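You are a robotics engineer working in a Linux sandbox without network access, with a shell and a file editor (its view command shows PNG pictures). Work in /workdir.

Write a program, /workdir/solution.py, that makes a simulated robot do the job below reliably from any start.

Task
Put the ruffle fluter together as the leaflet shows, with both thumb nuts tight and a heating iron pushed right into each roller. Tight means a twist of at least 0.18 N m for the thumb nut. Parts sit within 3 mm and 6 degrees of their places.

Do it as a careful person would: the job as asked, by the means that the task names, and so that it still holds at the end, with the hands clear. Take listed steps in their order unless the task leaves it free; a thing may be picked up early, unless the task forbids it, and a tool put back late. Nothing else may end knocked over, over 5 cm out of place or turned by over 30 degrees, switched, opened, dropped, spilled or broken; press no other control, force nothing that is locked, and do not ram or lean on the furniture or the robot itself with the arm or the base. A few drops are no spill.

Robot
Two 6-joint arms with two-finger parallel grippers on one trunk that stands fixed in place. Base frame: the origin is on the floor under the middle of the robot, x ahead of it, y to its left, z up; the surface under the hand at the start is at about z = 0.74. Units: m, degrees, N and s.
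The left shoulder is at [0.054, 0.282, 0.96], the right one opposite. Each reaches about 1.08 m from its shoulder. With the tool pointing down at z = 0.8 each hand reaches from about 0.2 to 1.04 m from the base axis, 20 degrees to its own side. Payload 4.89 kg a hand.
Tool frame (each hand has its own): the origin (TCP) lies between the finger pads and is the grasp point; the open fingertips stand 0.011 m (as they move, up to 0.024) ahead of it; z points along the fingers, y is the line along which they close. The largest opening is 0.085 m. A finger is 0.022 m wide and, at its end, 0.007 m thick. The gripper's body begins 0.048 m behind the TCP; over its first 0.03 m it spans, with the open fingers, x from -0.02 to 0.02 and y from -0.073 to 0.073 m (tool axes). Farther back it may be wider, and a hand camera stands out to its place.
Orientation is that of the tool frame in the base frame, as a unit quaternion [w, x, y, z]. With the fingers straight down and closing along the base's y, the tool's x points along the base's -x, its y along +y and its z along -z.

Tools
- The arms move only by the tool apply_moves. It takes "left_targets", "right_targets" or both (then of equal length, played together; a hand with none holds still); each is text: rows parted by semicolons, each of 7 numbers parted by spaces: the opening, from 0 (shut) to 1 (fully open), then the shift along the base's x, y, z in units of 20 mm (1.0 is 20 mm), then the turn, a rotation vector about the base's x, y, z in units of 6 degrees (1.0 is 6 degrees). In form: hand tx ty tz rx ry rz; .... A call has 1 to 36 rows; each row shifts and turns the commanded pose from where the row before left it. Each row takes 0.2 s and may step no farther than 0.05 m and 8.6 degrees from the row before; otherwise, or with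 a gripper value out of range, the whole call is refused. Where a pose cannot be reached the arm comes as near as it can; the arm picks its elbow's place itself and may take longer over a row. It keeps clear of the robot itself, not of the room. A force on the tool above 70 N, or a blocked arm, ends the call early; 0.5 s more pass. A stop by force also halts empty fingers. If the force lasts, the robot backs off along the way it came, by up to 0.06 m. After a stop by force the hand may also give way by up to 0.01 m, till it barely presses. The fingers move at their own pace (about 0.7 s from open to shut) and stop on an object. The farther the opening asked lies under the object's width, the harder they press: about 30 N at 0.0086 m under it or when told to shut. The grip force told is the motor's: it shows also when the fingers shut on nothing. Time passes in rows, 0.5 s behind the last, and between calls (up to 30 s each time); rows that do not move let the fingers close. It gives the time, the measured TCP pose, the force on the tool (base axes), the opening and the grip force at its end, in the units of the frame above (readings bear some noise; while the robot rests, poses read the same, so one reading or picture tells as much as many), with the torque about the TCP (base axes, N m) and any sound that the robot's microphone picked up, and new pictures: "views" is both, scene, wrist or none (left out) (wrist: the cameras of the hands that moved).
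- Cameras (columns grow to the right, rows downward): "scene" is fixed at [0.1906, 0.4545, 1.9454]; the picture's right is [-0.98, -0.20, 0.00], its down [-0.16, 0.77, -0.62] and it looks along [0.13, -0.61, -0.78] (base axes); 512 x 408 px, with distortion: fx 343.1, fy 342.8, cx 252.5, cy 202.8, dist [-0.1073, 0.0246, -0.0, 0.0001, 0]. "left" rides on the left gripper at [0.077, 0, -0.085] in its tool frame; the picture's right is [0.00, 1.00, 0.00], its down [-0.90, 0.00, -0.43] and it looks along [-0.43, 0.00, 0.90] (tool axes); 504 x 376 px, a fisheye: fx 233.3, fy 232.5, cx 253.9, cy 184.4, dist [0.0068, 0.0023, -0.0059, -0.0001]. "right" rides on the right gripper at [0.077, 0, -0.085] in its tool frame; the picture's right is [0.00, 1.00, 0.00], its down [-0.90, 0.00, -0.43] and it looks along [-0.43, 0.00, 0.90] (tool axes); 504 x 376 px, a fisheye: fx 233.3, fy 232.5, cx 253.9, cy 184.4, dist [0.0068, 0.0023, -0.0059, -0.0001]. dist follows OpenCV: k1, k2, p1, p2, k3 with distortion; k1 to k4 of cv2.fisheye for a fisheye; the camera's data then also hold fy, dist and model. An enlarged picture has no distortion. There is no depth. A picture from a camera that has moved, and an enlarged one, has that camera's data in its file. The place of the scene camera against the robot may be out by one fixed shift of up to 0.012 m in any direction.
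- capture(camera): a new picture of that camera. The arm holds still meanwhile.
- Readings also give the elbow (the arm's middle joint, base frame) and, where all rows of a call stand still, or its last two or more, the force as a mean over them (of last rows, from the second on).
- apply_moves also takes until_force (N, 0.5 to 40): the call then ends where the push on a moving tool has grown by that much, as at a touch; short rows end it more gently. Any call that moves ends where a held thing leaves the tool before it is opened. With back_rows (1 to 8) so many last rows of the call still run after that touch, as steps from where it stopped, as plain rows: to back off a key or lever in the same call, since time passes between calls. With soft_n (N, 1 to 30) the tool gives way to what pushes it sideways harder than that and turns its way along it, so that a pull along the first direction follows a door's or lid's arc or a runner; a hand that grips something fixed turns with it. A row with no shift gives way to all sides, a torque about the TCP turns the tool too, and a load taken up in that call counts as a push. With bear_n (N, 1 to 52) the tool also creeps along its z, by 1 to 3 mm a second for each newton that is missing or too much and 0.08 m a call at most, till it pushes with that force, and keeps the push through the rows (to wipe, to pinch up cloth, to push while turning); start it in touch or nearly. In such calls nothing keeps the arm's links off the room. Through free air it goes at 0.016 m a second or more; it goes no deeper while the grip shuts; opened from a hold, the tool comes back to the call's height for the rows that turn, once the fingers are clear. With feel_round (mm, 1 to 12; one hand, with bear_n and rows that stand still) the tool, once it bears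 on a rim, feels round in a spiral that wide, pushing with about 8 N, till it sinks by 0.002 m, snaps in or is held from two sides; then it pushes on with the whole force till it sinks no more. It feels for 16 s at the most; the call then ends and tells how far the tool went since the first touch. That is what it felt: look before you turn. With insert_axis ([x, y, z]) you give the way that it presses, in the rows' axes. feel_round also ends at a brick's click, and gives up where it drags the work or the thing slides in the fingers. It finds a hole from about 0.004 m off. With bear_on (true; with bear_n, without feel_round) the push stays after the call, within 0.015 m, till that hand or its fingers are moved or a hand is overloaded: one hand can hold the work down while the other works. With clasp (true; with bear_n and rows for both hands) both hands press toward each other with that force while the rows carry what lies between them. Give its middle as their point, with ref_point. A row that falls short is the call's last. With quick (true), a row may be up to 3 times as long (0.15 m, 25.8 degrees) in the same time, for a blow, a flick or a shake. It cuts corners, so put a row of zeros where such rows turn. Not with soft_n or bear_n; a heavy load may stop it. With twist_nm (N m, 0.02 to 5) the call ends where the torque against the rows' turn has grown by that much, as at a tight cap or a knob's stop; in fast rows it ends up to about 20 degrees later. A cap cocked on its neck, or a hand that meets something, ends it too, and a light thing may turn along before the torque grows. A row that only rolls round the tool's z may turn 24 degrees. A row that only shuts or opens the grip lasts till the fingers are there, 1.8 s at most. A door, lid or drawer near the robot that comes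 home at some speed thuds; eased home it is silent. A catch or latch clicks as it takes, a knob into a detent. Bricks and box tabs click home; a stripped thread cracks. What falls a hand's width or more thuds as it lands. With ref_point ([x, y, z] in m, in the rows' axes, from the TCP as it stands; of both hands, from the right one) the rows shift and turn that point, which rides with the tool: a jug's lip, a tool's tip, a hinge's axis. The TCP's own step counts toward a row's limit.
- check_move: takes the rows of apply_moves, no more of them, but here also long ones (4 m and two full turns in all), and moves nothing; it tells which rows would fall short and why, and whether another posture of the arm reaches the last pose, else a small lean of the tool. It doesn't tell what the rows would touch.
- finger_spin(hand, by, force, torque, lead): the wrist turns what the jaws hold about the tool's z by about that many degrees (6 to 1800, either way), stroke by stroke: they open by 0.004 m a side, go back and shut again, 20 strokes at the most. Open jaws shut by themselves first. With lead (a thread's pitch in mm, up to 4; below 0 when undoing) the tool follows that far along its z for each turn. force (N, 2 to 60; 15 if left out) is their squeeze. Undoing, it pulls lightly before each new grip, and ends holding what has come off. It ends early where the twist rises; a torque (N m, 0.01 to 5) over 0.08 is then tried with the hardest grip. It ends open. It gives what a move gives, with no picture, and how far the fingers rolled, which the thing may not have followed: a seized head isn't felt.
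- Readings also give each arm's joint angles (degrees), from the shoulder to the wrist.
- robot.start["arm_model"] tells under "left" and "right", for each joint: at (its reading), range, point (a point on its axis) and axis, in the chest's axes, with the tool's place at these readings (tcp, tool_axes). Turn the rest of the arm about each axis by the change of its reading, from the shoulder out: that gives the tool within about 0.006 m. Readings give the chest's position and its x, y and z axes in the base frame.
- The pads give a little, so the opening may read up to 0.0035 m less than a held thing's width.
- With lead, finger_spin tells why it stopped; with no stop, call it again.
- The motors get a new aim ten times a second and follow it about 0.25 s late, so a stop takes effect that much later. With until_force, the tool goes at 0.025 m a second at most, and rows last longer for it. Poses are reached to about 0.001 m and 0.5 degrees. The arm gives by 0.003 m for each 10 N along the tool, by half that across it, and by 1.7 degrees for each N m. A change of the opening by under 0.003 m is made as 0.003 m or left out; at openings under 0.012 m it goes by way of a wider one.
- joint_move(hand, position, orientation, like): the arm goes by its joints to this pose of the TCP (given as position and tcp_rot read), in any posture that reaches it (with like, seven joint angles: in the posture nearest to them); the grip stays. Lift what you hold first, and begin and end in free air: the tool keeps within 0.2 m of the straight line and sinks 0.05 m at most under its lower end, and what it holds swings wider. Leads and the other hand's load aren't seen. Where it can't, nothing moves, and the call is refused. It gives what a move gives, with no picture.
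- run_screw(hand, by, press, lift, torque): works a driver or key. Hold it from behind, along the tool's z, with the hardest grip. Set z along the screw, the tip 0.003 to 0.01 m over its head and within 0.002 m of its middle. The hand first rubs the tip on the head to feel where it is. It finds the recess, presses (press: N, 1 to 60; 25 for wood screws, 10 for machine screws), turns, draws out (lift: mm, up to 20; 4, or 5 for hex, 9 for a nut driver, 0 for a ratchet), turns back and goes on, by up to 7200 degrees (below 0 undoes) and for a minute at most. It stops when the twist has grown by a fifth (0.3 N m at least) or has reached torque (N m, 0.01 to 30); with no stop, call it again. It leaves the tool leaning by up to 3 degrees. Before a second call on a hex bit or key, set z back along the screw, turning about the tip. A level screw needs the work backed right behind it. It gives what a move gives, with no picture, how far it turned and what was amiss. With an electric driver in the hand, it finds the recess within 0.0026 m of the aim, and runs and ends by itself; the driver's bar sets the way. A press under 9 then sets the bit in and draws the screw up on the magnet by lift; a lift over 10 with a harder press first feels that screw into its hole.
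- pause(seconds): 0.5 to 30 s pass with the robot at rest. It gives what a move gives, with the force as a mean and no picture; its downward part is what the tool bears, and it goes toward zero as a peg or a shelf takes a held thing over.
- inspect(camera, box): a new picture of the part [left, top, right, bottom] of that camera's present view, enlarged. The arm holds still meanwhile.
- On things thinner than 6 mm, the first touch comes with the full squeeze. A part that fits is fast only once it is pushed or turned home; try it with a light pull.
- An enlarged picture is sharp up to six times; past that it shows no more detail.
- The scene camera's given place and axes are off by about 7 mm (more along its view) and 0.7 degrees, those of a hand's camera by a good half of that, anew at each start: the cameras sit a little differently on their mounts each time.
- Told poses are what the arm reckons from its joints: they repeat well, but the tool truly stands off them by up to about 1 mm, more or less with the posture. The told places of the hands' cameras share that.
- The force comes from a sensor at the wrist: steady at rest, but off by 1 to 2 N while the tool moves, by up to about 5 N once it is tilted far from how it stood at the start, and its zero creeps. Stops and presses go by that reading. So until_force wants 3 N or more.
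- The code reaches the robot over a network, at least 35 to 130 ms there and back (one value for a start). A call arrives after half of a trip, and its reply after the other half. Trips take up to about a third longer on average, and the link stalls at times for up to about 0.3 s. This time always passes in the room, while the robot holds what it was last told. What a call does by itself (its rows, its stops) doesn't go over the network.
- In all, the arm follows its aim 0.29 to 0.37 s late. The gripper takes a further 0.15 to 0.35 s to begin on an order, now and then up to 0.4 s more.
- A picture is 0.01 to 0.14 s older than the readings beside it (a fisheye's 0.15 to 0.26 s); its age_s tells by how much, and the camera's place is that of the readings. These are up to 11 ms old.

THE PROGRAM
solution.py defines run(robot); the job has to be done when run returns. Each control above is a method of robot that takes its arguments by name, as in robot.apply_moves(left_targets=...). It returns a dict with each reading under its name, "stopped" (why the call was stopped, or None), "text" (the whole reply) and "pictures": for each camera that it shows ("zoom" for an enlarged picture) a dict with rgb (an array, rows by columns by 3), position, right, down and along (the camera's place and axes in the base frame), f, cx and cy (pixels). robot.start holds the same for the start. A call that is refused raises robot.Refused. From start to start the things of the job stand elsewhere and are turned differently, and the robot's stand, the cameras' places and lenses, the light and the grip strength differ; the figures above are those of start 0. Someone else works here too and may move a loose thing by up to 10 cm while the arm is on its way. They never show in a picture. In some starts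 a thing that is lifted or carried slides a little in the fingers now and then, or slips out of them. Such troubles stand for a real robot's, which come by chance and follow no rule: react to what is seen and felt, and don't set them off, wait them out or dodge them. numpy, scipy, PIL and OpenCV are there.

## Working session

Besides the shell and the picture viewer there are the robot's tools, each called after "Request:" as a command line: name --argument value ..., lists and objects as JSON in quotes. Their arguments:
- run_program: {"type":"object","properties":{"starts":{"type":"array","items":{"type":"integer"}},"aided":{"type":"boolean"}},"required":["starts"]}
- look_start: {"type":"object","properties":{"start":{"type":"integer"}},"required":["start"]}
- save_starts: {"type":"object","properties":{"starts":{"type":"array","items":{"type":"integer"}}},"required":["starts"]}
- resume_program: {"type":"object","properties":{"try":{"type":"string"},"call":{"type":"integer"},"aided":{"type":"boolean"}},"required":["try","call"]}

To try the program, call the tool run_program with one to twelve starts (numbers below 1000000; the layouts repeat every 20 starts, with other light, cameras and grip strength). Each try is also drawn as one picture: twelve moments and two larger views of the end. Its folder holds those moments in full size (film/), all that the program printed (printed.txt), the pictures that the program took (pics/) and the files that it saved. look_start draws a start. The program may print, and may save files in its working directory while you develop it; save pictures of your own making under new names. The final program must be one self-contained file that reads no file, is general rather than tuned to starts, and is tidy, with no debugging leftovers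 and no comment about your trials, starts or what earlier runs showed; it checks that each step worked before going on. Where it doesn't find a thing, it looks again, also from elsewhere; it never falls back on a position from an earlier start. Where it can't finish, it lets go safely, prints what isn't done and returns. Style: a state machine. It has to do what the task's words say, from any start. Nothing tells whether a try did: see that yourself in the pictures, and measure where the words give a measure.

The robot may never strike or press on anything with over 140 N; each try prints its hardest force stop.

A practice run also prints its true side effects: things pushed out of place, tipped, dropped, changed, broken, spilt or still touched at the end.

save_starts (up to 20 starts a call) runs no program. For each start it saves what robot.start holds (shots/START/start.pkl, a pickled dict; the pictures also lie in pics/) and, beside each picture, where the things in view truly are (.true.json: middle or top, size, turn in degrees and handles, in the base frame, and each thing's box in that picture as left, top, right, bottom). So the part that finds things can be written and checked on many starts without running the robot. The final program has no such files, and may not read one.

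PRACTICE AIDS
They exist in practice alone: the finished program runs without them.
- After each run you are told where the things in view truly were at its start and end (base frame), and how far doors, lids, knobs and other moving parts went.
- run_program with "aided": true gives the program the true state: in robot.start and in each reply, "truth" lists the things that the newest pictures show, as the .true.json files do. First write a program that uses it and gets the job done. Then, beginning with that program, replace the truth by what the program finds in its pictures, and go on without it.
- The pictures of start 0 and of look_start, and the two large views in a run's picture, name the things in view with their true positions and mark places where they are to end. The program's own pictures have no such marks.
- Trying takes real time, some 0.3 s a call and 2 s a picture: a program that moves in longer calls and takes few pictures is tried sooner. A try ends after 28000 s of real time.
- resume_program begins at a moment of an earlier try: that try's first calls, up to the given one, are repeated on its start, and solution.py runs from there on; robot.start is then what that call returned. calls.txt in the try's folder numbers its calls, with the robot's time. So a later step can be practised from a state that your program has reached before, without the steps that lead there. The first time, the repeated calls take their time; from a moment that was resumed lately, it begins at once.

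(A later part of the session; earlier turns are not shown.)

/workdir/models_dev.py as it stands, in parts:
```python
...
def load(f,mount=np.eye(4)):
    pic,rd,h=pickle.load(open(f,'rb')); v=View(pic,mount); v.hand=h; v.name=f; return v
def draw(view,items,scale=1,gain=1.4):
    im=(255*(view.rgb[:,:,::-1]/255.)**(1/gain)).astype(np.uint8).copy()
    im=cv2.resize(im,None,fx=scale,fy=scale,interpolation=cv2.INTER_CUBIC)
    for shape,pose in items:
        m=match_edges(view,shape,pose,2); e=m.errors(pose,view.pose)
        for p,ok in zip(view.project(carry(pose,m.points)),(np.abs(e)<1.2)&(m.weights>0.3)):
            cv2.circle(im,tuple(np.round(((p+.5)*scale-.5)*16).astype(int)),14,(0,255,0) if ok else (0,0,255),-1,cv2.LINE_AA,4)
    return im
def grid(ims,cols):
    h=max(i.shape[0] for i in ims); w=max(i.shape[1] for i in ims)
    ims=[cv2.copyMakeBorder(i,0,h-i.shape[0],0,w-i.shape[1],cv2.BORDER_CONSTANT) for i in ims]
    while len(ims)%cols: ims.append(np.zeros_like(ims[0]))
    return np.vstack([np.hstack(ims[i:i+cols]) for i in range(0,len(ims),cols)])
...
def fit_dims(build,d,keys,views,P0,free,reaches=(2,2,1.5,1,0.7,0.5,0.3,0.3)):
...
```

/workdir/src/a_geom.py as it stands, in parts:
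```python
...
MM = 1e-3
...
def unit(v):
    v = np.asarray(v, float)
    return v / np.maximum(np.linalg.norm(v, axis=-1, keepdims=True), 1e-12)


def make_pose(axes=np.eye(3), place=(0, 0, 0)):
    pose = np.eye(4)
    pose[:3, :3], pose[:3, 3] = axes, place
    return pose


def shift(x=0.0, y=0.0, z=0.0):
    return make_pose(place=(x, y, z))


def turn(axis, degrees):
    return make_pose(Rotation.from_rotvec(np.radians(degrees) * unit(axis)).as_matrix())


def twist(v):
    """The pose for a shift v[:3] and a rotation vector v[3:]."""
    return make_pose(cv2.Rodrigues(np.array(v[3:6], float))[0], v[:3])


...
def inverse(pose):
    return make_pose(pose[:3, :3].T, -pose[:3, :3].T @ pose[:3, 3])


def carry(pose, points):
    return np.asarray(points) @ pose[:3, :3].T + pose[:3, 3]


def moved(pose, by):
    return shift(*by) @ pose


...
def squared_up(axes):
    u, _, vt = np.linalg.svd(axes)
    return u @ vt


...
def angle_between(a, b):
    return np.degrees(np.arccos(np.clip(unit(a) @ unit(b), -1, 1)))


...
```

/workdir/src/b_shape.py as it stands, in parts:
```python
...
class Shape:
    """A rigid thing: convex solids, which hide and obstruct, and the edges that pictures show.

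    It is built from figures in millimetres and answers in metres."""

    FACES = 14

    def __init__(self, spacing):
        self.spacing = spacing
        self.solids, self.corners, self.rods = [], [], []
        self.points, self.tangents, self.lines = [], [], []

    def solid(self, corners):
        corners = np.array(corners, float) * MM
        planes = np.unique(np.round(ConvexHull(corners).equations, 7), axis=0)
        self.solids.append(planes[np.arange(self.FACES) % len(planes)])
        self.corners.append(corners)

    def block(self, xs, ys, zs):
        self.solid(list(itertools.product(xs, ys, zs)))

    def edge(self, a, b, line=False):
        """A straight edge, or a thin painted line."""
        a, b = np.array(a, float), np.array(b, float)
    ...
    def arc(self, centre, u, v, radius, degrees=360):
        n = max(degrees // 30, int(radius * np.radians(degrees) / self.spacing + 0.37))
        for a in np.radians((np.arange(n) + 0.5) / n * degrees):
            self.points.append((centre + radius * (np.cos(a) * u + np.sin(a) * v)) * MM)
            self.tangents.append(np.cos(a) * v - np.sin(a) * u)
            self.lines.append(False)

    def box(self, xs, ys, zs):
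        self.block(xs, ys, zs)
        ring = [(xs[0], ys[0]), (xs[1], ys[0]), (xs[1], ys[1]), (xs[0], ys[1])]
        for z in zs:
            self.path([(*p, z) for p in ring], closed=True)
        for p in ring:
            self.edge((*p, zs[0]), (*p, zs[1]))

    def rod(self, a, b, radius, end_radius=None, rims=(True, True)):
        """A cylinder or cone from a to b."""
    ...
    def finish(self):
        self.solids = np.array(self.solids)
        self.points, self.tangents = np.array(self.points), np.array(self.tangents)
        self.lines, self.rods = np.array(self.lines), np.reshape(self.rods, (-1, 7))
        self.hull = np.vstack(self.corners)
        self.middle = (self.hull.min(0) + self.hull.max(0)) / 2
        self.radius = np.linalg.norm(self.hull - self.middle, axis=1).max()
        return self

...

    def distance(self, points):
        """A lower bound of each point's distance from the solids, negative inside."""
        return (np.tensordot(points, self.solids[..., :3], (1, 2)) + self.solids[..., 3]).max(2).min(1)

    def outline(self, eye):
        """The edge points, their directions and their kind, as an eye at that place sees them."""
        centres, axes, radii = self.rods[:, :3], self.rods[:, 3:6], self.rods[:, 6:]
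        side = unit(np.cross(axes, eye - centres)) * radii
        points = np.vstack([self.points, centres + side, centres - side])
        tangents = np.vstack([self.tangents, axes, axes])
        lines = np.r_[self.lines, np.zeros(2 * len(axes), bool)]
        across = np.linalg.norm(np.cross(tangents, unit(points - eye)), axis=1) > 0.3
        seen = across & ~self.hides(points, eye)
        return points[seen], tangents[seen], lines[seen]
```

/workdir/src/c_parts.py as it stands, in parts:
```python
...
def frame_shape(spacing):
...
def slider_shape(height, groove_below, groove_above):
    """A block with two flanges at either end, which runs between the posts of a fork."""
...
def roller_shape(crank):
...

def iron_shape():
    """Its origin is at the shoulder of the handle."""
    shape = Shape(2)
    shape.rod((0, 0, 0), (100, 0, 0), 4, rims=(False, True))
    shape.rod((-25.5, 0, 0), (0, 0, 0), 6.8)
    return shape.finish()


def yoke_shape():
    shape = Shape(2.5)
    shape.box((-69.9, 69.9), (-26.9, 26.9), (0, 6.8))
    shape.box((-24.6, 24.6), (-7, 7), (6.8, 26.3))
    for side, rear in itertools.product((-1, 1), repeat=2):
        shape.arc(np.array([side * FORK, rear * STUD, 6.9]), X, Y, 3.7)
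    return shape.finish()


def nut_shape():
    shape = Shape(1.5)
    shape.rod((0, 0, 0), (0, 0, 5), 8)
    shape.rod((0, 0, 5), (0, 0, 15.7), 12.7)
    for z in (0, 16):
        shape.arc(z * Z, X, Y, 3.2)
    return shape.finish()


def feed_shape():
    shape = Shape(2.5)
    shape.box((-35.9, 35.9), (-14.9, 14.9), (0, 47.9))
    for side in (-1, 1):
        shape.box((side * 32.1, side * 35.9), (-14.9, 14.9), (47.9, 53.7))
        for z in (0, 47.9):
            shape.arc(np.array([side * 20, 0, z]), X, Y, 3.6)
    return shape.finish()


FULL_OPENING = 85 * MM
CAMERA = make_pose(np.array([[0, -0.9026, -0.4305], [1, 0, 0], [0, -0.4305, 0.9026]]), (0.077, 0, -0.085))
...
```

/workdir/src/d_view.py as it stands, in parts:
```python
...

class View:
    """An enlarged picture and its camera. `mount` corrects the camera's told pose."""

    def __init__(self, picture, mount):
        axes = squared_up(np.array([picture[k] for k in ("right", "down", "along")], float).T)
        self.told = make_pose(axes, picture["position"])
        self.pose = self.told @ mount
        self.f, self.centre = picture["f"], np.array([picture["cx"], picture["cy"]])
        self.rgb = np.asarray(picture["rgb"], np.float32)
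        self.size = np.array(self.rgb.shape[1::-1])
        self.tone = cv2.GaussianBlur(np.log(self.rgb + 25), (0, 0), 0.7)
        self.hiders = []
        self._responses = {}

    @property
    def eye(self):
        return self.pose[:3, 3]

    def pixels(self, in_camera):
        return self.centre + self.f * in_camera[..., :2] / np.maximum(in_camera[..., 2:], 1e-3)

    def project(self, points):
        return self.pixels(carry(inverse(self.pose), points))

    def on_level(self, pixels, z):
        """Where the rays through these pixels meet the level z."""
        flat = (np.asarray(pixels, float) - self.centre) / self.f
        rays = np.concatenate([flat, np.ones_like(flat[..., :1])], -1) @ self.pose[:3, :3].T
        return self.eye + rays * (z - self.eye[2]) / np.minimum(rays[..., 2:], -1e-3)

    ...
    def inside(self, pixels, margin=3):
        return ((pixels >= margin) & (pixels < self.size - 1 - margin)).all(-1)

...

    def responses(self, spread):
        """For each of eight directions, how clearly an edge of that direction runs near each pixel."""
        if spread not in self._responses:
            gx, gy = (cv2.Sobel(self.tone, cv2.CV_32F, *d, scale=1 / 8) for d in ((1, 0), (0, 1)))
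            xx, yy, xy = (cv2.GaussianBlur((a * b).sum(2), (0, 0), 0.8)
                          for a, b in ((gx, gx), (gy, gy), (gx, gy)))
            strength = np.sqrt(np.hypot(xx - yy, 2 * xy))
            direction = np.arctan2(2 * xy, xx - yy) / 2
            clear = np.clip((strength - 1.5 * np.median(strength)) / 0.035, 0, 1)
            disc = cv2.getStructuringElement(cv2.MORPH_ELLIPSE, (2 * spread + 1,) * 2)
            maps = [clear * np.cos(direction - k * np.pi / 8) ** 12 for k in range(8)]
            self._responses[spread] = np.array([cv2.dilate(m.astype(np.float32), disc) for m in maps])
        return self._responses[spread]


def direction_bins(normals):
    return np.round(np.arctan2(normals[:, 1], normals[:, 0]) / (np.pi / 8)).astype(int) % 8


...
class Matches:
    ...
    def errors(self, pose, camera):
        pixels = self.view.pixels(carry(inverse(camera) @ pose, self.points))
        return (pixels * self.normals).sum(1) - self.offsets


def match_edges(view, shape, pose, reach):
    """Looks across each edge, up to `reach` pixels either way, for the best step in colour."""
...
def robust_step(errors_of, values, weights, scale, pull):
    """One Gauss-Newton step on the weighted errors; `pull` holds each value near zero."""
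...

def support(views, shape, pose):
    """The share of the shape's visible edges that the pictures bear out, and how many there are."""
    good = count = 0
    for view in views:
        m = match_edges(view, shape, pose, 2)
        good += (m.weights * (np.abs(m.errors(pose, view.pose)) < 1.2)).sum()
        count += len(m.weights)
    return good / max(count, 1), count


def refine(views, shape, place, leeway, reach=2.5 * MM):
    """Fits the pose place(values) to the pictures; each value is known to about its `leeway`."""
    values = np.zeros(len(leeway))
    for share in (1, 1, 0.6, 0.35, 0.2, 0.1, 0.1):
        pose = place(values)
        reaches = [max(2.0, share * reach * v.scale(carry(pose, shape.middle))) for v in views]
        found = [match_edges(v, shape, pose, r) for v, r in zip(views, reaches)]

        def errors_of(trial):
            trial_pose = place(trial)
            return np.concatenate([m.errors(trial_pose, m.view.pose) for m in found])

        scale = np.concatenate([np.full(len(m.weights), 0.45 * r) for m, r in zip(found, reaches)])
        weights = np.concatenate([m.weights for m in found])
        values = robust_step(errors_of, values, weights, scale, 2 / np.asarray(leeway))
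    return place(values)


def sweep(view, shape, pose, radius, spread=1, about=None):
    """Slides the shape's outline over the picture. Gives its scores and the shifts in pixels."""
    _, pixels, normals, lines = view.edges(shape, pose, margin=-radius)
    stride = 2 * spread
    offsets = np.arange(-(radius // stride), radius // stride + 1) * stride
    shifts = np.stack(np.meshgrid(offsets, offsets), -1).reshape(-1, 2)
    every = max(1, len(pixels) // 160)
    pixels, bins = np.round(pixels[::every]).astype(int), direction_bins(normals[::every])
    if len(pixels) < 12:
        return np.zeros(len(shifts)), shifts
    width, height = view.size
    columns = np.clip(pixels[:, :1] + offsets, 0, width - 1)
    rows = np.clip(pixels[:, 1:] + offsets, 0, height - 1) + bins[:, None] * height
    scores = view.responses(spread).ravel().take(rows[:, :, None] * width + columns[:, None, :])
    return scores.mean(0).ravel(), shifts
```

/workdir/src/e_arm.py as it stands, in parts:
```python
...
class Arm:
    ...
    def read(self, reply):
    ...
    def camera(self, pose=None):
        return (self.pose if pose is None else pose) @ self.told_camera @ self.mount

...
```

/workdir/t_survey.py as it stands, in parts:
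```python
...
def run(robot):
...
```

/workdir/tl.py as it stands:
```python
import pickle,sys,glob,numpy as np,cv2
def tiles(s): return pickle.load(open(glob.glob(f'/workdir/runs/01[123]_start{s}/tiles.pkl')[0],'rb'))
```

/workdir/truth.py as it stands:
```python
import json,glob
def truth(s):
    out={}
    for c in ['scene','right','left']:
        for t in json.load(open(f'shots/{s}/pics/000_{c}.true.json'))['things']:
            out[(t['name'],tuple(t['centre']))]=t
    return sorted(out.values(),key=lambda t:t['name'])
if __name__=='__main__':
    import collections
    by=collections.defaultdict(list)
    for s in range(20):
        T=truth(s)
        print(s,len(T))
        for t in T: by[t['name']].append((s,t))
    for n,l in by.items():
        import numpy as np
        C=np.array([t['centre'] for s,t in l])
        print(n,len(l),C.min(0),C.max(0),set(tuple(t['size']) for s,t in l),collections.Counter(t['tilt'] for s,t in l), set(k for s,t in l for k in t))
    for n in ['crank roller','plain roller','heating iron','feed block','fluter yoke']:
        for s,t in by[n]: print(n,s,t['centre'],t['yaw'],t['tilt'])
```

View /workdir/v/a.png

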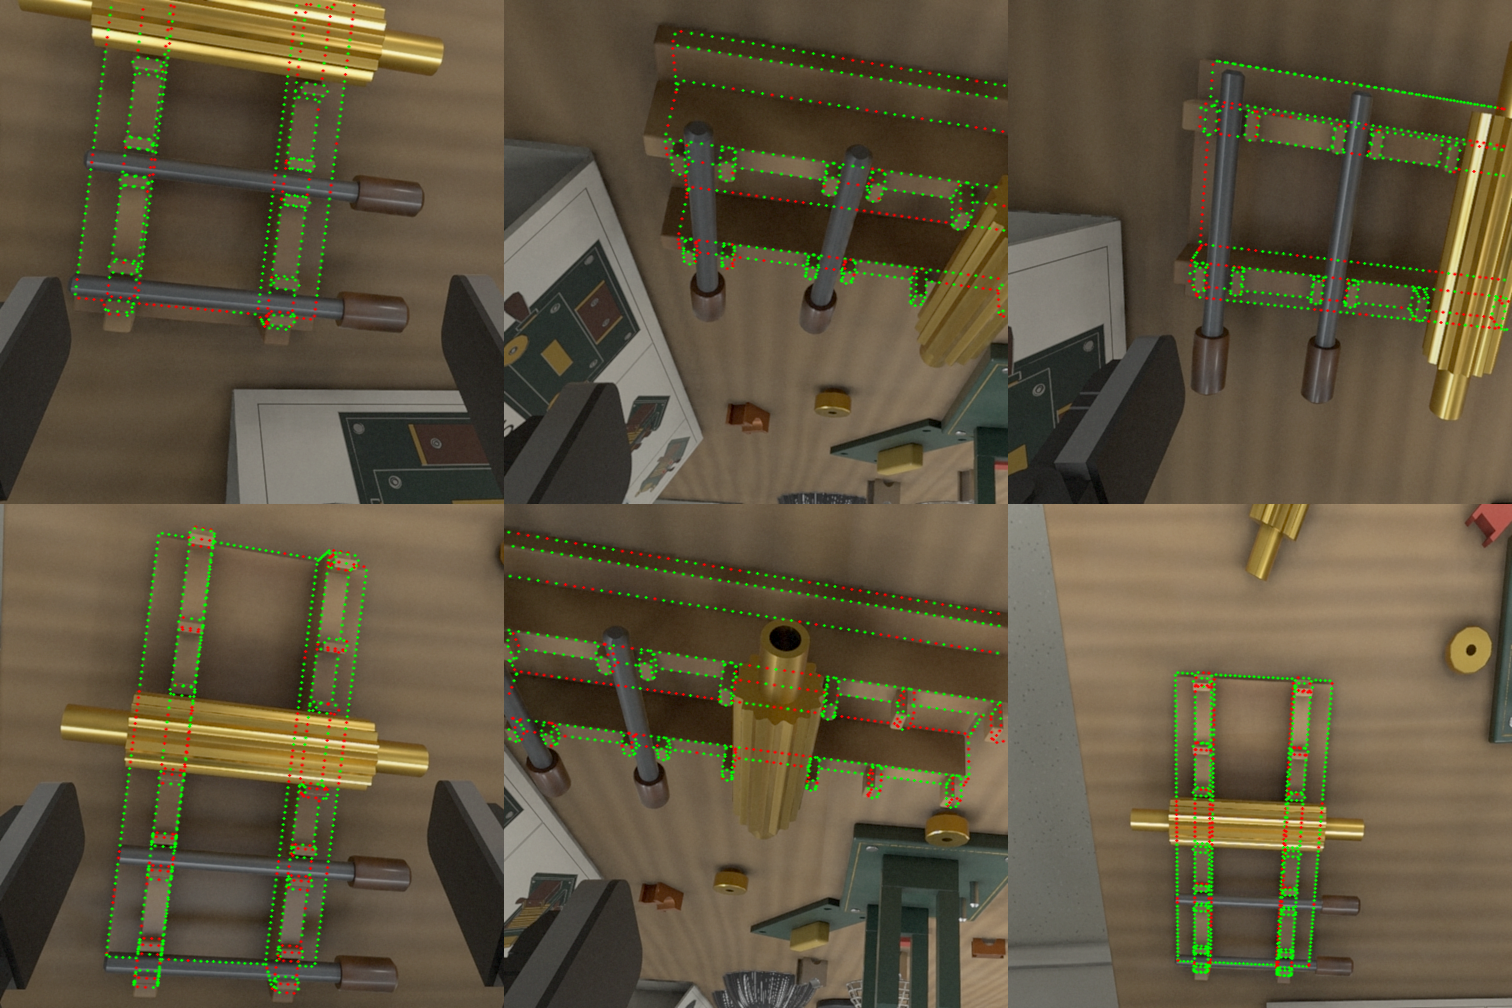

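View /workdir/v/b.png

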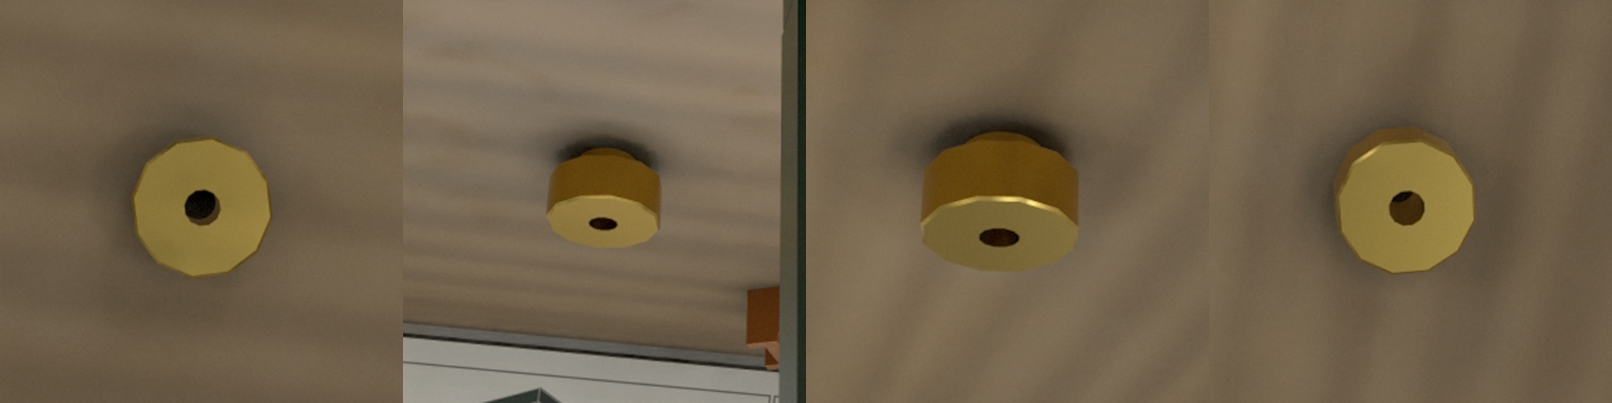

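```bash
cd /workdir; cat > t2.py <<'E'
from models_dev import *
from tl import tiles
M=twist(np.r_[np.array([1.38,-1.23,-2.67])*1e-3,np.radians([-0.41,0.01,0.28])])
def rack(d,sp=3):
    g=type('o',(),d); s=Shape(sp)
    s.box((-g.bw,g.bw),(g.y0,g.y1),(0,g.t))
    for sx in(-1,1):
        xs=(sx*g.rx-g.rw,sx*g.rx+g.rw)
        s.box(xs,(g.r0,g.r1),(g.t,g.rh))
        for c,o,h in((g.c0,g.o0,g.h0),(0,g.o0,g.h0),(g.c2,g.o1,g.h1),(g.c3,g.o1,g.h1)):
            for sy in(-1,1): s.box(xs,(c+sy*o-g.pw,c+sy*o+g.pw),(g.rh,h))
    return s.finish()
d=dict(bw=50,y0=-87,y1=117,t=6,rx=30,rw=5,r0=-87,r1=117,rh=28,c0=-60,o0=17.8,h0=39,c2=52.3,c3=97.4,o1=7,h1=33,pw=2)
views=[load(f'runs/007_start0/{n}{k}_0.pkl',M) for n in('iron','plain') for k in range(4)]
views.append(View(tiles(0)[1][0],M))
P0=shift(.686,-.317,.74)@turn(Z,-95)
S,F=fit_dims(rack,d,list(d),views,P0,[1e-3,3e-4,2e-3,1e-5,1e-5,1e-2],reaches=(3,2,2,1.5,1,0.7,0.5))
views=[load(f'runs/007_start0/nut{k}_0.pkl',M) for k in range(4)]
d=dict(z=5,cr=7.5,h=16,R=12.7,r=3.2)
S,F=fit_dims(nut,d,list(d),views,shift(.732,-.039,.74),[1e-3,1e-3,1e-3,1e-5,1e-5,1e-5])
ims=[draw(v,[(S,F)]) for v in views[1:3]]
# leaflet wedge: start 0, tile showing its left side
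t=tiles(0); P=[tuple(np.round(x[3][:2],2)) for x in t]; v=View(t[P.index((.91,.17))][0],np.eye(4))
foot=v.on_level((143,185),.74); back=v.on_level((194,438),.74); print(foot,back,v.eye)
dirn=unit(back-foot); n=np.cross(dirn,Z)
for px in((131,500),(137,340)):
    r=v.on_level(px,.74)-v.eye; p=v.eye+r*((foot-v.eye)@n)/(r@n); print((p-foot)@dirn,p[2]-.74,np.degrees(np.arctan2(p[2]-.74,(p-foot)@dirn)))
cv2.imwrite('v/b.png',grid(ims,2))
E
python3 t2.py
```

```text
{'bw': 49.99, 'y0': -84.91, 'y1': 115.16, 't': 6.99, 'rx': 30.09, 'rw': 4.86, 'r0': -84.78, 'r1': 115.14, 'rh': 29.23, 'c0': -60.05, 'o0': 17.73, 'h0': 40.47, 'c2': 52.24, 'c3': 97.48, 'o1': 6.96, 'h1': 34.58, 'pw': 1.91} [-0.6  0.5 -1.5 -0.  -0.  -0.1] [0.76, 0.46, 0.76, 0.78, 0.82, 0.71, 0.77, 0.76, 0.78] 1.15
{'z': 4.48, 'cr': 7.81, 'h': 14.73, 'R': 12.79, 'r': 3.23} [ 0.9  1.  -1.4 -0.  -0.  -0. ] [0.73, 0.71, 0.76, 0.77] 0.8
[0.84111711 0.11214767 0.74      ] [1.03254975 0.10724617 0.74      ] [0.7751 0.1894 1.1264]
0.1020486901331899 0.18056445900472673 60.526391424195694
0.05716613038639478 0.10149953596582717 60.611106354193225
```

```bash
cd /workdir
python3 - <<'E'
import re
p='/workdir/src/c_parts.py'; s=open(p).read()
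a=s.index('def iron_shape'); b=s.index('def yoke_shape')
s=s[:a]+'''def iron_shape():
    """Its origin is at the shoulder of the handle."""
    shape = Shape(2)
    shape.rod((0, 0, 0), (98.8, 0, 0), 4, rims=(False, True))
    shape.arc(100.3 * X, Y, Z, 2.5)
    shape.rod((-24.2, 0, 0), (0, 0, 0), 6.8)
    shape.arc(-25.8 * X, Y, Z, 5.1)
    return shape.finish()


'''+s[b:]
a=s.index('def nut_shape'); b=s.index('def feed_shape')
s=s[:a]+'''def nut_shape():
    shape = Shape(1.5)
    shape.rod((0, 0, 0), (0, 0, 4.8), 7.8)
    shape.rod((0, 0, 4.8), (0, 0, 15.4), 12.8)
    for z in (0, 16):
        shape.arc(z * Z, X, Y, 3.2)
    return shape.finish()


'''+s[b:]
s=s.replace('''FULL_OPENING = 85''','''def rack_shape():
    shape = Shape(4)
    shape.box((-50, 50), (-85, 115), (0, 7.7))
    for side in (-1, 1):
        rail = side * 25.2, side * 34.9
        shape.box(rail, (-85, 115), (7.7, 29.8))
        for middle, spread, top in ((-60, 17.7, 41), (0, 17.7, 41), (52.3, 7, 35.3), (97.5, 7, 35.3)):
            for y in (middle - spread, middle + spread):
                shape.box(rail, (y - 1.9, y + 1.9), (29.8, top))
    return shape.finish()


FULL_OPENING = 85''')
open(p,'w').write(s)
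E
cat > dev.py <<'E'
import glob,pickle,time,sys
for _f in sorted(glob.glob('/workdir/src/*.py')): exec(compile(open(_f).read(),_f,'exec'))
from tl import tiles
from truth import truth
def draw(view,items,scale=1,gain=1.4):
    im=(255*(view.rgb[:,:,::-1]/255.)**(1/gain)).astype(np.uint8).copy()
    im=cv2.resize(im,None,fx=scale,fy=scale,interpolation=cv2.INTER_CUBIC)
    for shape,pose in items:
        m=match_edges(view,shape,pose,2); e=m.errors(pose,view.pose)
        for p,ok in zip(view.project(carry(pose,m.points)),(np.abs(e)<1.2)&(m.weights>0.3)):
            cv2.circle(im,tuple(np.round(((p+.5)*scale-.5)*16).astype(int)),12,(0,255,0) if ok else (0,0,255),-1,cv2.LINE_AA,4)
    return im
def grid(ims,cols):
    h=max(i.shape[0] for i in ims); w=max(i.shape[1] for i in ims)
    ims=[cv2.copyMakeBorder(i,0,h-i.shape[0],0,w-i.shape[1],cv2.BORDER_CONSTANT) for i in ims]
    while len(ims)%cols: ims.append(np.zeros_like(ims[0]))
    return np.vstack([np.hstack(ims[i:i+cols]) for i in range(0,len(ims),cols)])
E
cat > t3.py <<'E'
from dev import *
SH={'half bearing':slider_shape(16,0,1),'double bearing':slider_shape(30,1,1),'rubber buffer':slider_shape(14,0,0),'plain roller':roller_shape(0),'heating iron':iron_shape(),
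    'fluter yoke':yoke_shape(),'feed block':feed_shape(),'thumb nut':nut_shape()}
data={k:[] for k in list(SH)+['table']}; sup={k:[] for k in SH}; errs=[]; tab=[]
for s in range(20):
    V=[View(t[0],np.eye(4)) for t in tiles(s)]; 
    for v,t in zip(V,tiles(s)):
        v.side=t[1]; c=np.log(cv2.GaussianBlur(v.rgb,(0,0),1.0)+8); v.c=np.stack([c[...,0]-c[...,1],c[...,1]-c[...,2],c.mean(2)],-1)
    ref={side:np.median(np.concatenate([v.c[::8,::8].reshape(-1,3) for v in V if v.side==side]),0) for side in('left','right')}
    ref={side:np.median((a:=np.concatenate([v.c[::8,::8].reshape(-1,3) for v in V if v.side==side]))[a[:,1]>0.7*ref[side][1]],0) for side in ref}
    tab.append(np.r_[ref['left'],ref['right']])
    for t in truth(s):
        if t['name'] not in SH: continue
        S=SH[t['name']]; P=shift(*t['centre'])@turn(Z,t['yaw'])@turn(X,t['tilt'])@shift(*-S.middle)
        v=min(V,key=lambda v:np.linalg.norm(v.project(np.array(t['centre']))-252))
        sc,sh=sweep(v,S,P,10,1); c=v.project(np.array(t['centre']))
        d=v.on_level(c+sh[sc.argmax()],t['centre'][2])-t['centre']; P0=moved(P,d)
        P=refine([v],S,lambda a:moved(P0,(a[0],a[1],0))@turn(Z,a[2]),[2e-3,2e-3,5],1.5e-3)
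        sup[t['name']].append((sc.max(),support([v],S,P)[0])); errs.append((s,*(carry(P,S.middle)-t['centre'])[:2]*1e3))
        m=np.zeros((504,504),np.uint8)
        for cs in S.corners: cv2.fillConvexPoly(m,cv2.convexHull(np.round(v.project(carry(P,cs))).astype(np.int32)),1)
        ring=(cv2.dilate(m,np.ones((25,25)))>0)&~(cv2.dilate(m,np.ones((7,7)))>0)
        m=cv2.erode(m,np.ones((3,3)))>0
        a=v.c[m]-ref[v.side]; data[t['name']].append(a[np.random.choice(len(a),150)]); a=v.c[ring]-ref[v.side]; data['table'].append(a[np.random.choice(len(a),15)])
print(np.round(np.array(tab).min(0),2),np.round(np.array(tab).max(0),2))
for k in SH: a=np.array(sup[k]); print(k,np.round(np.percentile(a[:,0],[0,10,50]),2),np.round(np.percentile(a[:,1],[0,10,50]),2))
e=np.array(errs); print(np.percentile(np.hypot(e[:,1],e[:,2]),[50,90,100]))
ims=[]
for k,l in data.items():
    a=np.vstack(l); im=np.zeros((400,400,3),np.uint8)
    f=lambda u,v:(int(170+u*160),int(240-v*160))
    for g in np.arange(-1,1.6,.5): cv2.line(im,f(g,-1),f(g,1.5),(70,70,70)); cv2.line(im,f(-1,g),f(1.5,g),(70,70,70))
    cv2.drawMarker(im,f(0,0),(255,255,255))
    for u,v,L in a:
        x,y=f(u,v); col=cv2.applyColorMap(np.uint8([[np.clip(150+L*100,0,255)]]),cv2.COLORMAP_JET)[0,0]
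        if 0<=x<400 and 0<=y<400: im[y,x]=col
    cv2.putText(im,k,(5,15),0,.5,(255,255,255)); ims.append(im)
cv2.imwrite('v/a.png',grid(ims,5))
E
time python3 t3.py
```

```text
[0.14 0.26 4.51 0.16 0.26 4.46] [0.23 0.34 5.06 0.29 0.36 5.  ]
half bearing [0.6  0.72 0.81] [0.61 0.84 0.93]
double bearing [0.52 0.68 0.77] [0.65 0.83 0.91]
rubber buffer [0.46 0.72 0.83] [0.58 0.84 0.97]
plain roller [0.48 0.76 0.83] [0.35 0.64 0.82]
heating iron [0.69 0.79 0.84] [0.48 0.55 0.77]
fluter yoke [0.82 0.85 0.91] [0.71 0.78 0.91]
feed block [0.76 0.8  0.87] [0.64 0.7  0.87]
thumb nut [0.85 0.91 0.93] [0.49 0.59 0.72]
[4.12030271 6.48649004 8.86119393]
real	2m25.656s
user	2m24.941s
sys	0m0.592s
```

View /workdir/v/a.png

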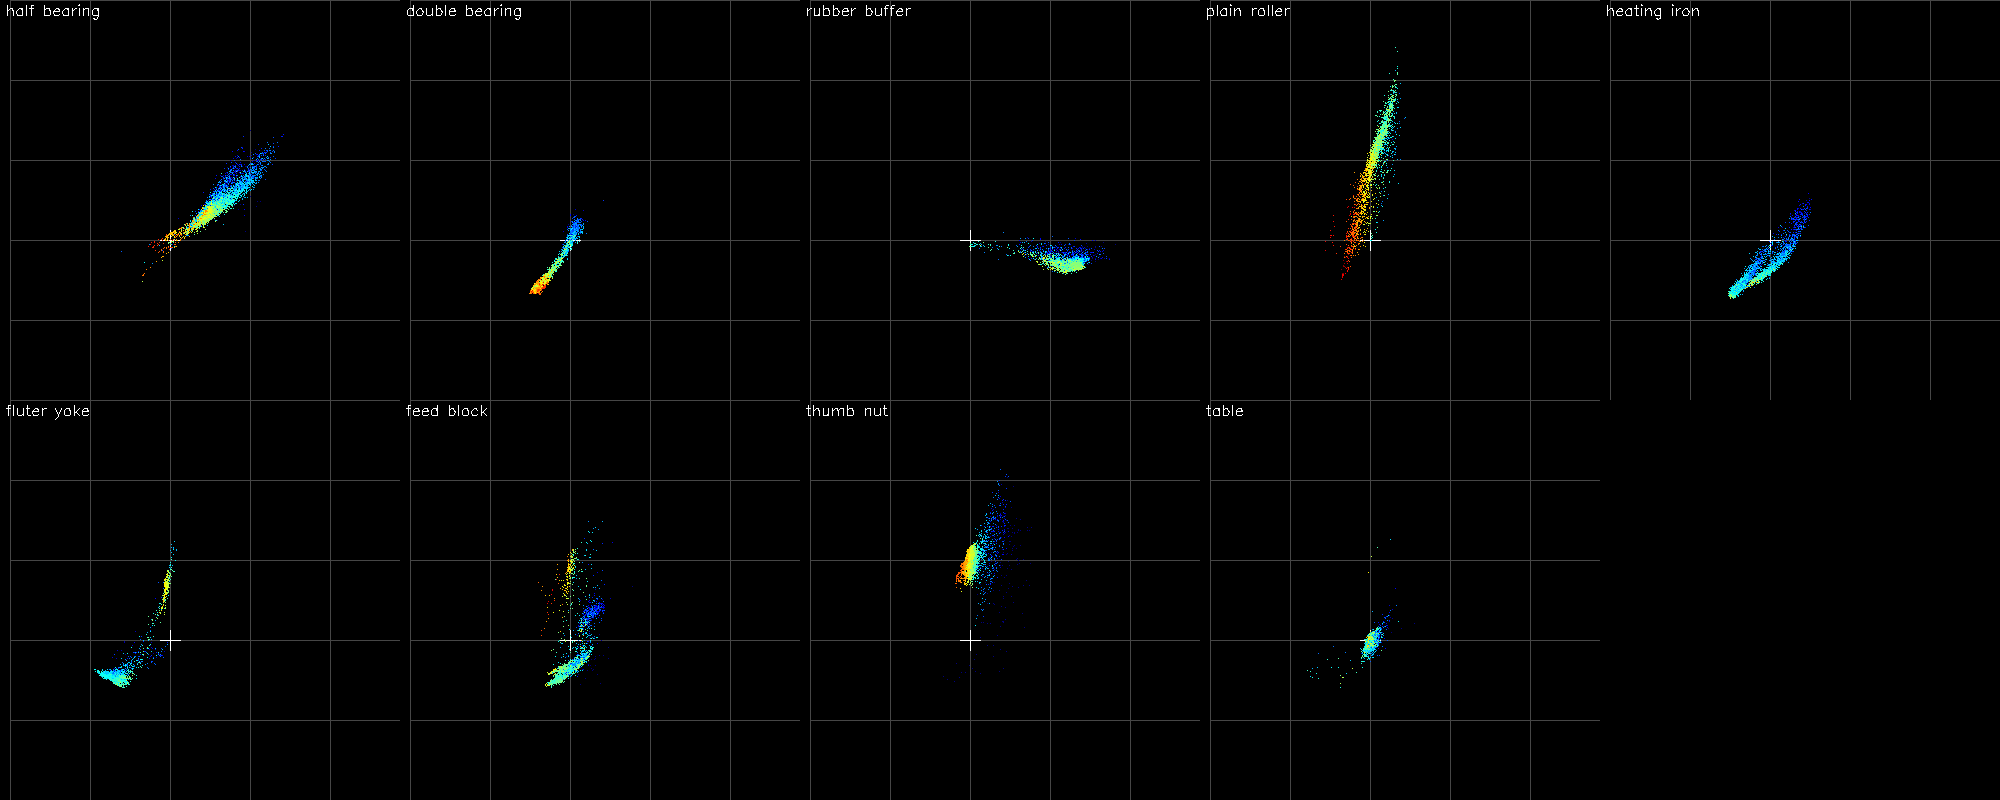

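```bash
cd /workdir; cat > t4.py <<'E'
from dev import *
import cProfile,pstats
S=slider_shape(16,0,1); t=[t for t in truth(0) if t['name']=='half bearing'][0]
P=shift(*t['centre'])@turn(Z,t['yaw'])@turn(X,t['tilt'])@shift(*-S.middle)
T=tiles(0)
def f():
    V=[View(t[0],np.eye(4)) for t in T]
    v=min(V,key=lambda v:np.linalg.norm(v.project(np.array(t['centre']))-252))
    for k in range(30): sc,sh=sweep(v,S,P,10,1)
    for k in range(10): refine([v],S,lambda a:moved(P,(a[0],a[1],0))@turn(Z,a[2]),[2e-3,2e-3,5],1.5e-3)
cProfile.run('f()','/tmp/p'); pstats.Stats('/tmp/p').sort_stats('tottime').print_stats(10)
E
python3 t4.py | tail -18; python3 -c "import numpy,cv2,scipy;print(numpy.__version__,cv2.__version__,scipy.__version__)"; python3 --version; uptime
```

```text
         65419 function calls in 0.414 seconds

   Ordered by: internal time
   List reduced from 178 to 10 due to restriction <10>

   ncalls  tottime  percall  cumtime  percall filename:lineno(function)
       30    0.079    0.003    0.116    0.004 /workdir/src/d_view.py:66(responses)
     1685    0.068    0.000    0.068    0.000 {method 'reduce' of 'numpy.ufunc' objects}
       12    0.035    0.003    0.054    0.005 /workdir/src/d_view.py:6(__init__)
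       70    0.030    0.000    0.146    0.002 /workdir/src/d_view.py:99(match_edges)
      100    0.018    0.000    0.047    0.000 /workdir/src/b_shape.py:77(hides)
       15    0.015    0.001    0.015    0.001 {GaussianBlur}
       70    0.010    0.000    0.010    0.000 {remap}
      709    0.010    0.000    0.010    0.000 {built-in method numpy.array}
       70    0.008    0.000    0.045    0.001 /workdir/src/d_view.py:124(robust_step)
        8    0.007    0.001    0.007    0.001 {dilate}


2.3.5 4.12.0 1.16.1
Python 3.13.15
 01:14:16 up 51 min,  0 users,  load average: 0.09, 0.33, 0.19
```

```bash
cd /workdir; python3 - <<'E'
p='/workdir/src/b_shape.py'; s=open(p).read()
s=s.replace('''        self.solids, self.corners, self.rods = [], [], []
''','''        self.solids, self.corners, self.ribs, self.rods = [], [], [], []
''')
s=s.replace('''        planes = np.unique(np.round(ConvexHull(corners).equations, 7), axis=0)
        self.solids.append(planes[np.arange(self.FACES) % len(planes)])
        self.corners.append(corners)
''','''        planes = np.unique(np.round(ConvexHull(corners).equations, 7), axis=0)
        self.solids.append(planes)
        self.corners.append(corners)
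        touching = np.abs(corners @ planes[:, :3].T + planes[:, 3]) < 1e-6
        for i, j in itertools.combinations(range(len(corners)), 2):
            if (touching[i] & touching[j]).sum() > 1:
                count = 2 + int(np.linalg.norm(corners[i] - corners[j]) / (5 * MM))
                self.ribs += list(np.linspace(corners[i], corners[j], count))
''')
s=s.replace('''    FACES = 14

''','')
s=s.replace('''        self.solids = np.array(self.solids)
''','''        faces = np.arange(max(map(len, self.solids)))
        self.solids = np.array([planes[faces % len(planes)] for planes in self.solids])
        self.bounds = np.array([(c.min(0), c.max(0)) for c in self.corners])
        self.ribs = np.unique(np.round(self.ribs, 6), axis=0)
''')
s=s.replace('''        self.radius = np.linalg''','''        self.size = np.ptp(self.hull, axis=0)
        self.radius = np.linalg''')
a=s.index('    def distance'); b=s.index('    def outline')
s=s[:a]+'''    def distance(self, points, most):
        """A lower bound of the points' least distance from the solids, negative inside."""
        points = points[(np.abs(points - self.middle) < self.size / 2 + most).all(1)]
        near = ((points[:, None] > self.bounds[:, 0] - most) & (points[:, None] < self.bounds[:, 1] + most)).all(2)
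        which, solid = np.nonzero(near)
        heights = np.einsum("nfk,nk->nf", self.solids[solid, :, :3], points[which]) + self.solids[solid, :, 3]
        return heights.max(1).min(initial=most)

'''+s[b:]
s=s.rstrip('\n')+'''


def separation(shape, pose, other, other_pose, most):
    """The distance between two shapes, if it is under `most`."""
    into = inverse(other_pose) @ pose
    if np.linalg.norm(carry(into, shape.middle) - other.middle) > shape.radius + other.radius + most:
        return most
    return min(other.distance(carry(into, shape.ribs), most),
               shape.distance(carry(inverse(into), other.ribs), most))


'''
open(p,'w').write(s)

p='/workdir/src/d_view.py'; s=open(p).read()
a=s.index('class View'); b=s.index('    @property\n    def eye')
s=s[:a]+'''# Colours as (log red / green, log green / blue), counted from the colour of the table.
TINTS = {
    "table": ((0, 0), (0.04, 0.09), (-0.02, -0.07)),
    "copper": ((0.22, 0.15), (0.4, 0.3), (0.55, 0.48)),
    "red": ((0.45, -0.12), (0.65, -0.14)),
    "brass": ((-0.1, 0.2), (-0.04, 0.35), (0.02, 0.55), (0.12, 0.8)),
    "green": ((-0.3, -0.2), (-0.42, -0.22)),
    "grey": ((-0.21, -0.31), (-0.12, -0.22)),
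    "brown": ((0.01, -0.19), (0.11, -0.1)),
}


@functools.lru_cache(maxsize=None)
def tint_chart():
    """The number of the nearest tint for each colour, in steps of 0.01 from -1.28 on."""
    colours = np.stack(np.meshgrid(*[np.arange(-128, 128) / 100] * 2, indexing="ij"), -1)
    return np.argmin([np.linalg.norm(colours[:, :, None] - samples, axis=3).min(2)
                      for samples in TINTS.values()], axis=0).astype(np.uint8)


def disc(radius):
    return cv2.getStructuringElement(cv2.MORPH_ELLIPSE, (2 * int(round(radius)) + 1,) * 2)


@dataclass
class Sight:
    """What has been learnt of a camera: how it sits on its mount, and how it shows the table."""
    mount: np.ndarray = field(default_factory=lambda: np.eye(4))
    table_colour: np.ndarray = None

    def learn_colour(self, views):
        colours = np.vstack([v.colours[::6, ::6].reshape(-1, 2) for v in views])
        warm = colours[:, 1] > np.percentile(colours[:, 1], (3, 80)).mean()
        self.table_colour = np.median(colours[warm], axis=0)


class View:
    """An enlarged picture and its camera."""

    def __init__(self, picture, sight):
        axes = squared_up(np.array([picture[k] for k in ("right", "down", "along")], float).T)
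        self.told, self.sight = make_pose(axes, picture["position"]), sight
        self.f, self.centre = picture["f"], np.array([picture["cx"], picture["cy"]])
        self.rgb = np.asarray(picture["rgb"], np.float32)
        self.size = np.array(self.rgb.shape[1::-1])
        self.tone = cv2.GaussianBlur(np.log(self.rgb + 25), (0, 0), 0.7)
        self.hiders = []
        self._responses = {}

    @property
    def pose(self):
        return self.told @ self.sight.mount

'''+s[b:]
a=s.index('    def responses'); b=s.index('def direction_bins')
s=s[:a]+'''    @functools.cached_property
    def contours(self):
        """How clearly an edge runs through each pixel (0 to 1), and the direction across it."""
        gx, gy = (cv2.Sobel(self.tone, cv2.CV_32F, *d, scale=1 / 8) for d in ((1, 0), (0, 1)))
        xx, yy, xy = (cv2.GaussianBlur((a * b).sum(2), (0, 0), 0.8) for a, b in ((gx, gx), (gy, gy), (gx, gy)))
        strength = np.sqrt(np.hypot(xx - yy, 2 * xy))
        return np.clip((strength - 1.5 * np.median(strength)) / 0.035, 0, 1), np.arctan2(2 * xy, xx - yy) / 2

    def responses(self, spread):
        """For each of eight directions, how clearly an edge of that direction runs near each pixel."""
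        if spread not in self._responses:
            clear, direction = self.contours
            maps = [255 * clear * np.cos(direction - k * np.pi / 8) ** 12 for k in range(8)]
            self._responses[spread] = np.array([cv2.dilate(m.astype(np.uint8), disc(spread)) for m in maps])
        return self._responses[spread]

    @property
    def colours(self):
        return -np.diff(np.log(cv2.GaussianBlur(self.rgb, (0, 0), 1) + 8), axis=2)

    @functools.cached_property
    def tints(self):
        cells = np.clip((self.colours - self.sight.table_colour) * 100 + 128.5, 0, 255).astype(int)
        return tint_chart()[cells[..., 0], cells[..., 1]]

    def showing(self, *tints):
        return np.array([name in tints for name in TINTS], np.uint8)[self.tints]

    def silhouette(self, bodies, grown=0):
        mask = np.zeros(self.size[::-1], np.uint8)
        for shape, pose in bodies:
            for corners in shape.corners:
                local = carry(inverse(self.pose) @ pose, corners)
                if local[:, 2].min() > 0.01:
                    cv2.fillConvexPoly(mask, cv2.convexHull(np.round(self.pixels(local)).astype(np.int32)), 1)
        return cv2.dilate(mask, disc(grown))

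    def patches(self, tints, level):
        """The patches of those tints, laid on a level: (middle, heading, length, width, area)."""
        scale = self.scale(self.on_level(self.size / 2, level))
        mask = self.showing(*tints) & ~self.silhouette(self.hiders, MM * scale)
        mask = cv2.morphologyEx(mask, cv2.MORPH_OPEN, disc(0.7 * MM * scale))
        mask = cv2.morphologyEx(mask, cv2.MORPH_CLOSE, disc(3 * MM * scale))
        for contour in cv2.findContours(mask, cv2.RETR_EXTERNAL, cv2.CHAIN_APPROX_SIMPLE)[0]:
            outline = self.on_level(contour[:, 0], level)[:, :2].astype(np.float32)
            middle, sides, angle = cv2.minAreaRect(outline)
            yield (np.array([*middle, level]), angle + 90 * (sides[1] > sides[0]), max(sides), min(sides),
                   cv2.contourArea(outline))


'''+s[b:]
s=s.replace('''def sweep(view, shape, pose, radius, spread=1, about=None):''','''def sweep(view, shape, pose, radius, spread=1):''')
s=s.replace("return scores.mean(0).ravel(), shifts","return scores.mean(0).ravel() / 255, shifts")
a=s.index('def refine'); b=s.index('def sweep')
s=s[:a]+'''def refine(views, shape, start, leeway, reach, axes=np.eye(3)):
    """Fits the pose to the pictures. `leeway` tells how far it may shift along the axes (mm) and
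    turn about them (degrees); edges are sought up to `reach` from where the start puts them."""
    leeway = np.r_[np.multiply(leeway[:3], MM), np.radians(leeway[3:])]
    free = np.eye(6)[leeway > 0]
    pivot = make_pose(axes, carry(start, shape.middle))
    rest = inverse(pivot) @ start
    values = np.zeros(len(free))

    def place(trial):
        return pivot @ twist(trial @ free) @ rest

    for share in (1, 1, 0.6, 0.35, 0.2, 0.1, 0.1):
        reaches = [max(2.0, share * reach * v.scale(pivot[:3, 3])) for v in views]
        found = [match_edges(v, shape, place(values), r) for v, r in zip(views, reaches)]

        def errors_of(trial):
            return np.concatenate([m.errors(place(trial), m.view.pose) for m in found])

        scale = np.concatenate([np.full(len(m.weights), 0.45 * r) for m, r in zip(found, reaches)])
        weights = np.concatenate([m.weights for m in found])
        values = robust_step(errors_of, values, weights, scale, 2 / (free @ leeway))
    return place(values)


'''+s[b:]
s=s.rstrip('\n')+'''


def best_fit(views, shape, starts, leeway, slide=0.0, rough=1.5 * MM, axes=np.eye(3), tries=3):
    """The best fit that grows from one of the starts, and its support. Each start may first be
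    slid level by up to `slide`; one of them should then be right to about `rough`."""
    ranked = []
    for start in starts:
        score = 0
        for k, view in enumerate(views):
            middle = carry(start, shape.middle)
            scale = view.scale(middle)
            spread = int(np.clip(round(rough * scale / 1.5), 1, 8))
            scores, shifts = sweep(view, shape, start, int(slide * scale) * (k == 0), spread)
            score += scores.max()
            if k == 0 and slide:
                start = moved(start, view.on_level(view.project(middle) + shifts[scores.argmax()], middle[2]) - middle)
        ranked.append((score, start))
    ranked.sort(key=lambda item: -item[0])
    fits = [refine(views, shape, start, leeway, 1.5 * rough, axes) for _, start in ranked[:tries]]
    return max(((pose, support(views, shape, pose)) for pose in fits), key=lambda fit: fit[1])


'''
a=s.index('def support'); b=s.index('def refine')
s=s[:a]+'''def support(views, shape, pose):
    """The share of the shape's visible edges that the pictures bear out."""
    good = count = 0
    for view in views:
        m = match_edges(view, shape, pose, 2)
        good += (m.weights * (np.abs(m.errors(pose, view.pose)) < 1.2)).sum()
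        count += len(m.weights)
    return good / max(count, 25)


'''+s[b:]
open(p,'w').write(s)
E
cat > src/cc_kinds.py <<'E'
# ---------------------------------------------------------------- the kinds of part

@dataclass(eq=False)
class Kind:
    name: str
    shape: Shape
    tints: tuple
    ups: tuple            # the part's directions that can point up at rest
    usual: int = 1        # so many of them are likely
    twins: tuple = (np.eye(4),)    # moves that leave the part as it was

    def resting(self, up):
        """The part with that direction up, standing on the origin."""
        axis = np.cross(up, Z)
        pose = turn(axis if axis.any() else X, angle_between(up, Z)) @ shift(*-self.shape.middle)
        return moved(pose, (0, 0, -carry(pose, self.shape.hull)[:, 2].min()))


def half_turns(shape, *axes):
    return (np.eye(4), *(shift(*shape.middle) @ turn(axis, 180) @ shift(*-shape.middle) for axis in axes))


def part_kind(name, shape, tints, ups, usual=1, twin_axes=()):
    return Kind(name, shape, tints, ups, usual, half_turns(shape, *twin_axes))


FRAME = part_kind("frame", frame_shape(3), ("green",), (Z,))
RACK = part_kind("rack", rack_shape(), ("table",), (Z,))
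HALF = part_kind("half bearing", slider_shape(16, False, True), ("copper",), (Z, -Z, X, Y), 2, (Z,))
DOUBLE = part_kind("double bearing", slider_shape(30, True, True), ("grey",), (Z, X, Y), 1, (X, Y, Z))
BUFFER = part_kind("rubber buffer", slider_shape(14, False, False), ("red",), (Z, X, Y), 1, (X, Y, Z))
PLAIN = part_kind("plain roller", roller_shape(False), ("brass",), (Z,), 1, (Z,))
CRANK = part_kind("crank roller", roller_shape(True), ("brass",), (Z,))
YOKE = part_kind("yoke", yoke_shape(), ("green", "brass"), (Z,), 1, (Z,))
NUT = part_kind("thumb nut", nut_shape(), ("brass",), (Z, -Z, X))
FEED = part_kind("feed block", feed_shape(), ("brown", "grey", "brass"), (Z, Y, X, -Z), 1, (Z,))
IRON = part_kind("heating iron", iron_shape(), ("grey",), (Z,))


E
cat > t5.py <<'E'
from dev import *
def load_tiles(s):
    sights={k:Sight() for k in('left','right')}
    V=[View(t[0],sights[t[1]]) for t in tiles(s)]
    for k in sights: sights[k].learn_colour([v for v in V if v.sight is sights[k]])
    return V
if __name__=='__main__':
    COL=np.array([(40,40,40),(0,128,255),(0,0,255),(0,255,255),(0,160,0),(220,220,220),(120,60,160)],np.uint8)
    ims=[]
    for s,ks in((15,(1,4,7)),(9,(4,7,6)),(17,(4,6,1)),(2,(1,6,7))):
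        V=load_tiles(s); print(V[0].sight.table_colour,V[-1].sight.table_colour)
        ims+=[COL[V[k].tints] for k in ks]
    cv2.imwrite('v/a.png',cv2.resize(grid(ims,4),None,fx=.9,fy=.9,interpolation=cv2.INTER_AREA))
E
ls src; time python3 t5.py
```

```text
a_geom.py
b_shape.py
c_parts.py
cc_kinds.py
d_view.py
e_arm.py
[0.28786516 0.36236477] [0.21607399 0.3266251 ]
[0.18770742 0.35400748] [0.18711233 0.33957887]
[0.15815091 0.2806188 ] [0.21310854 0.2813592 ]
[0.19983625 0.3021984 ] [0.17502165 0.26178074]
real	0m1.657s
user	0m1.569s
sys	0m0.274s
```

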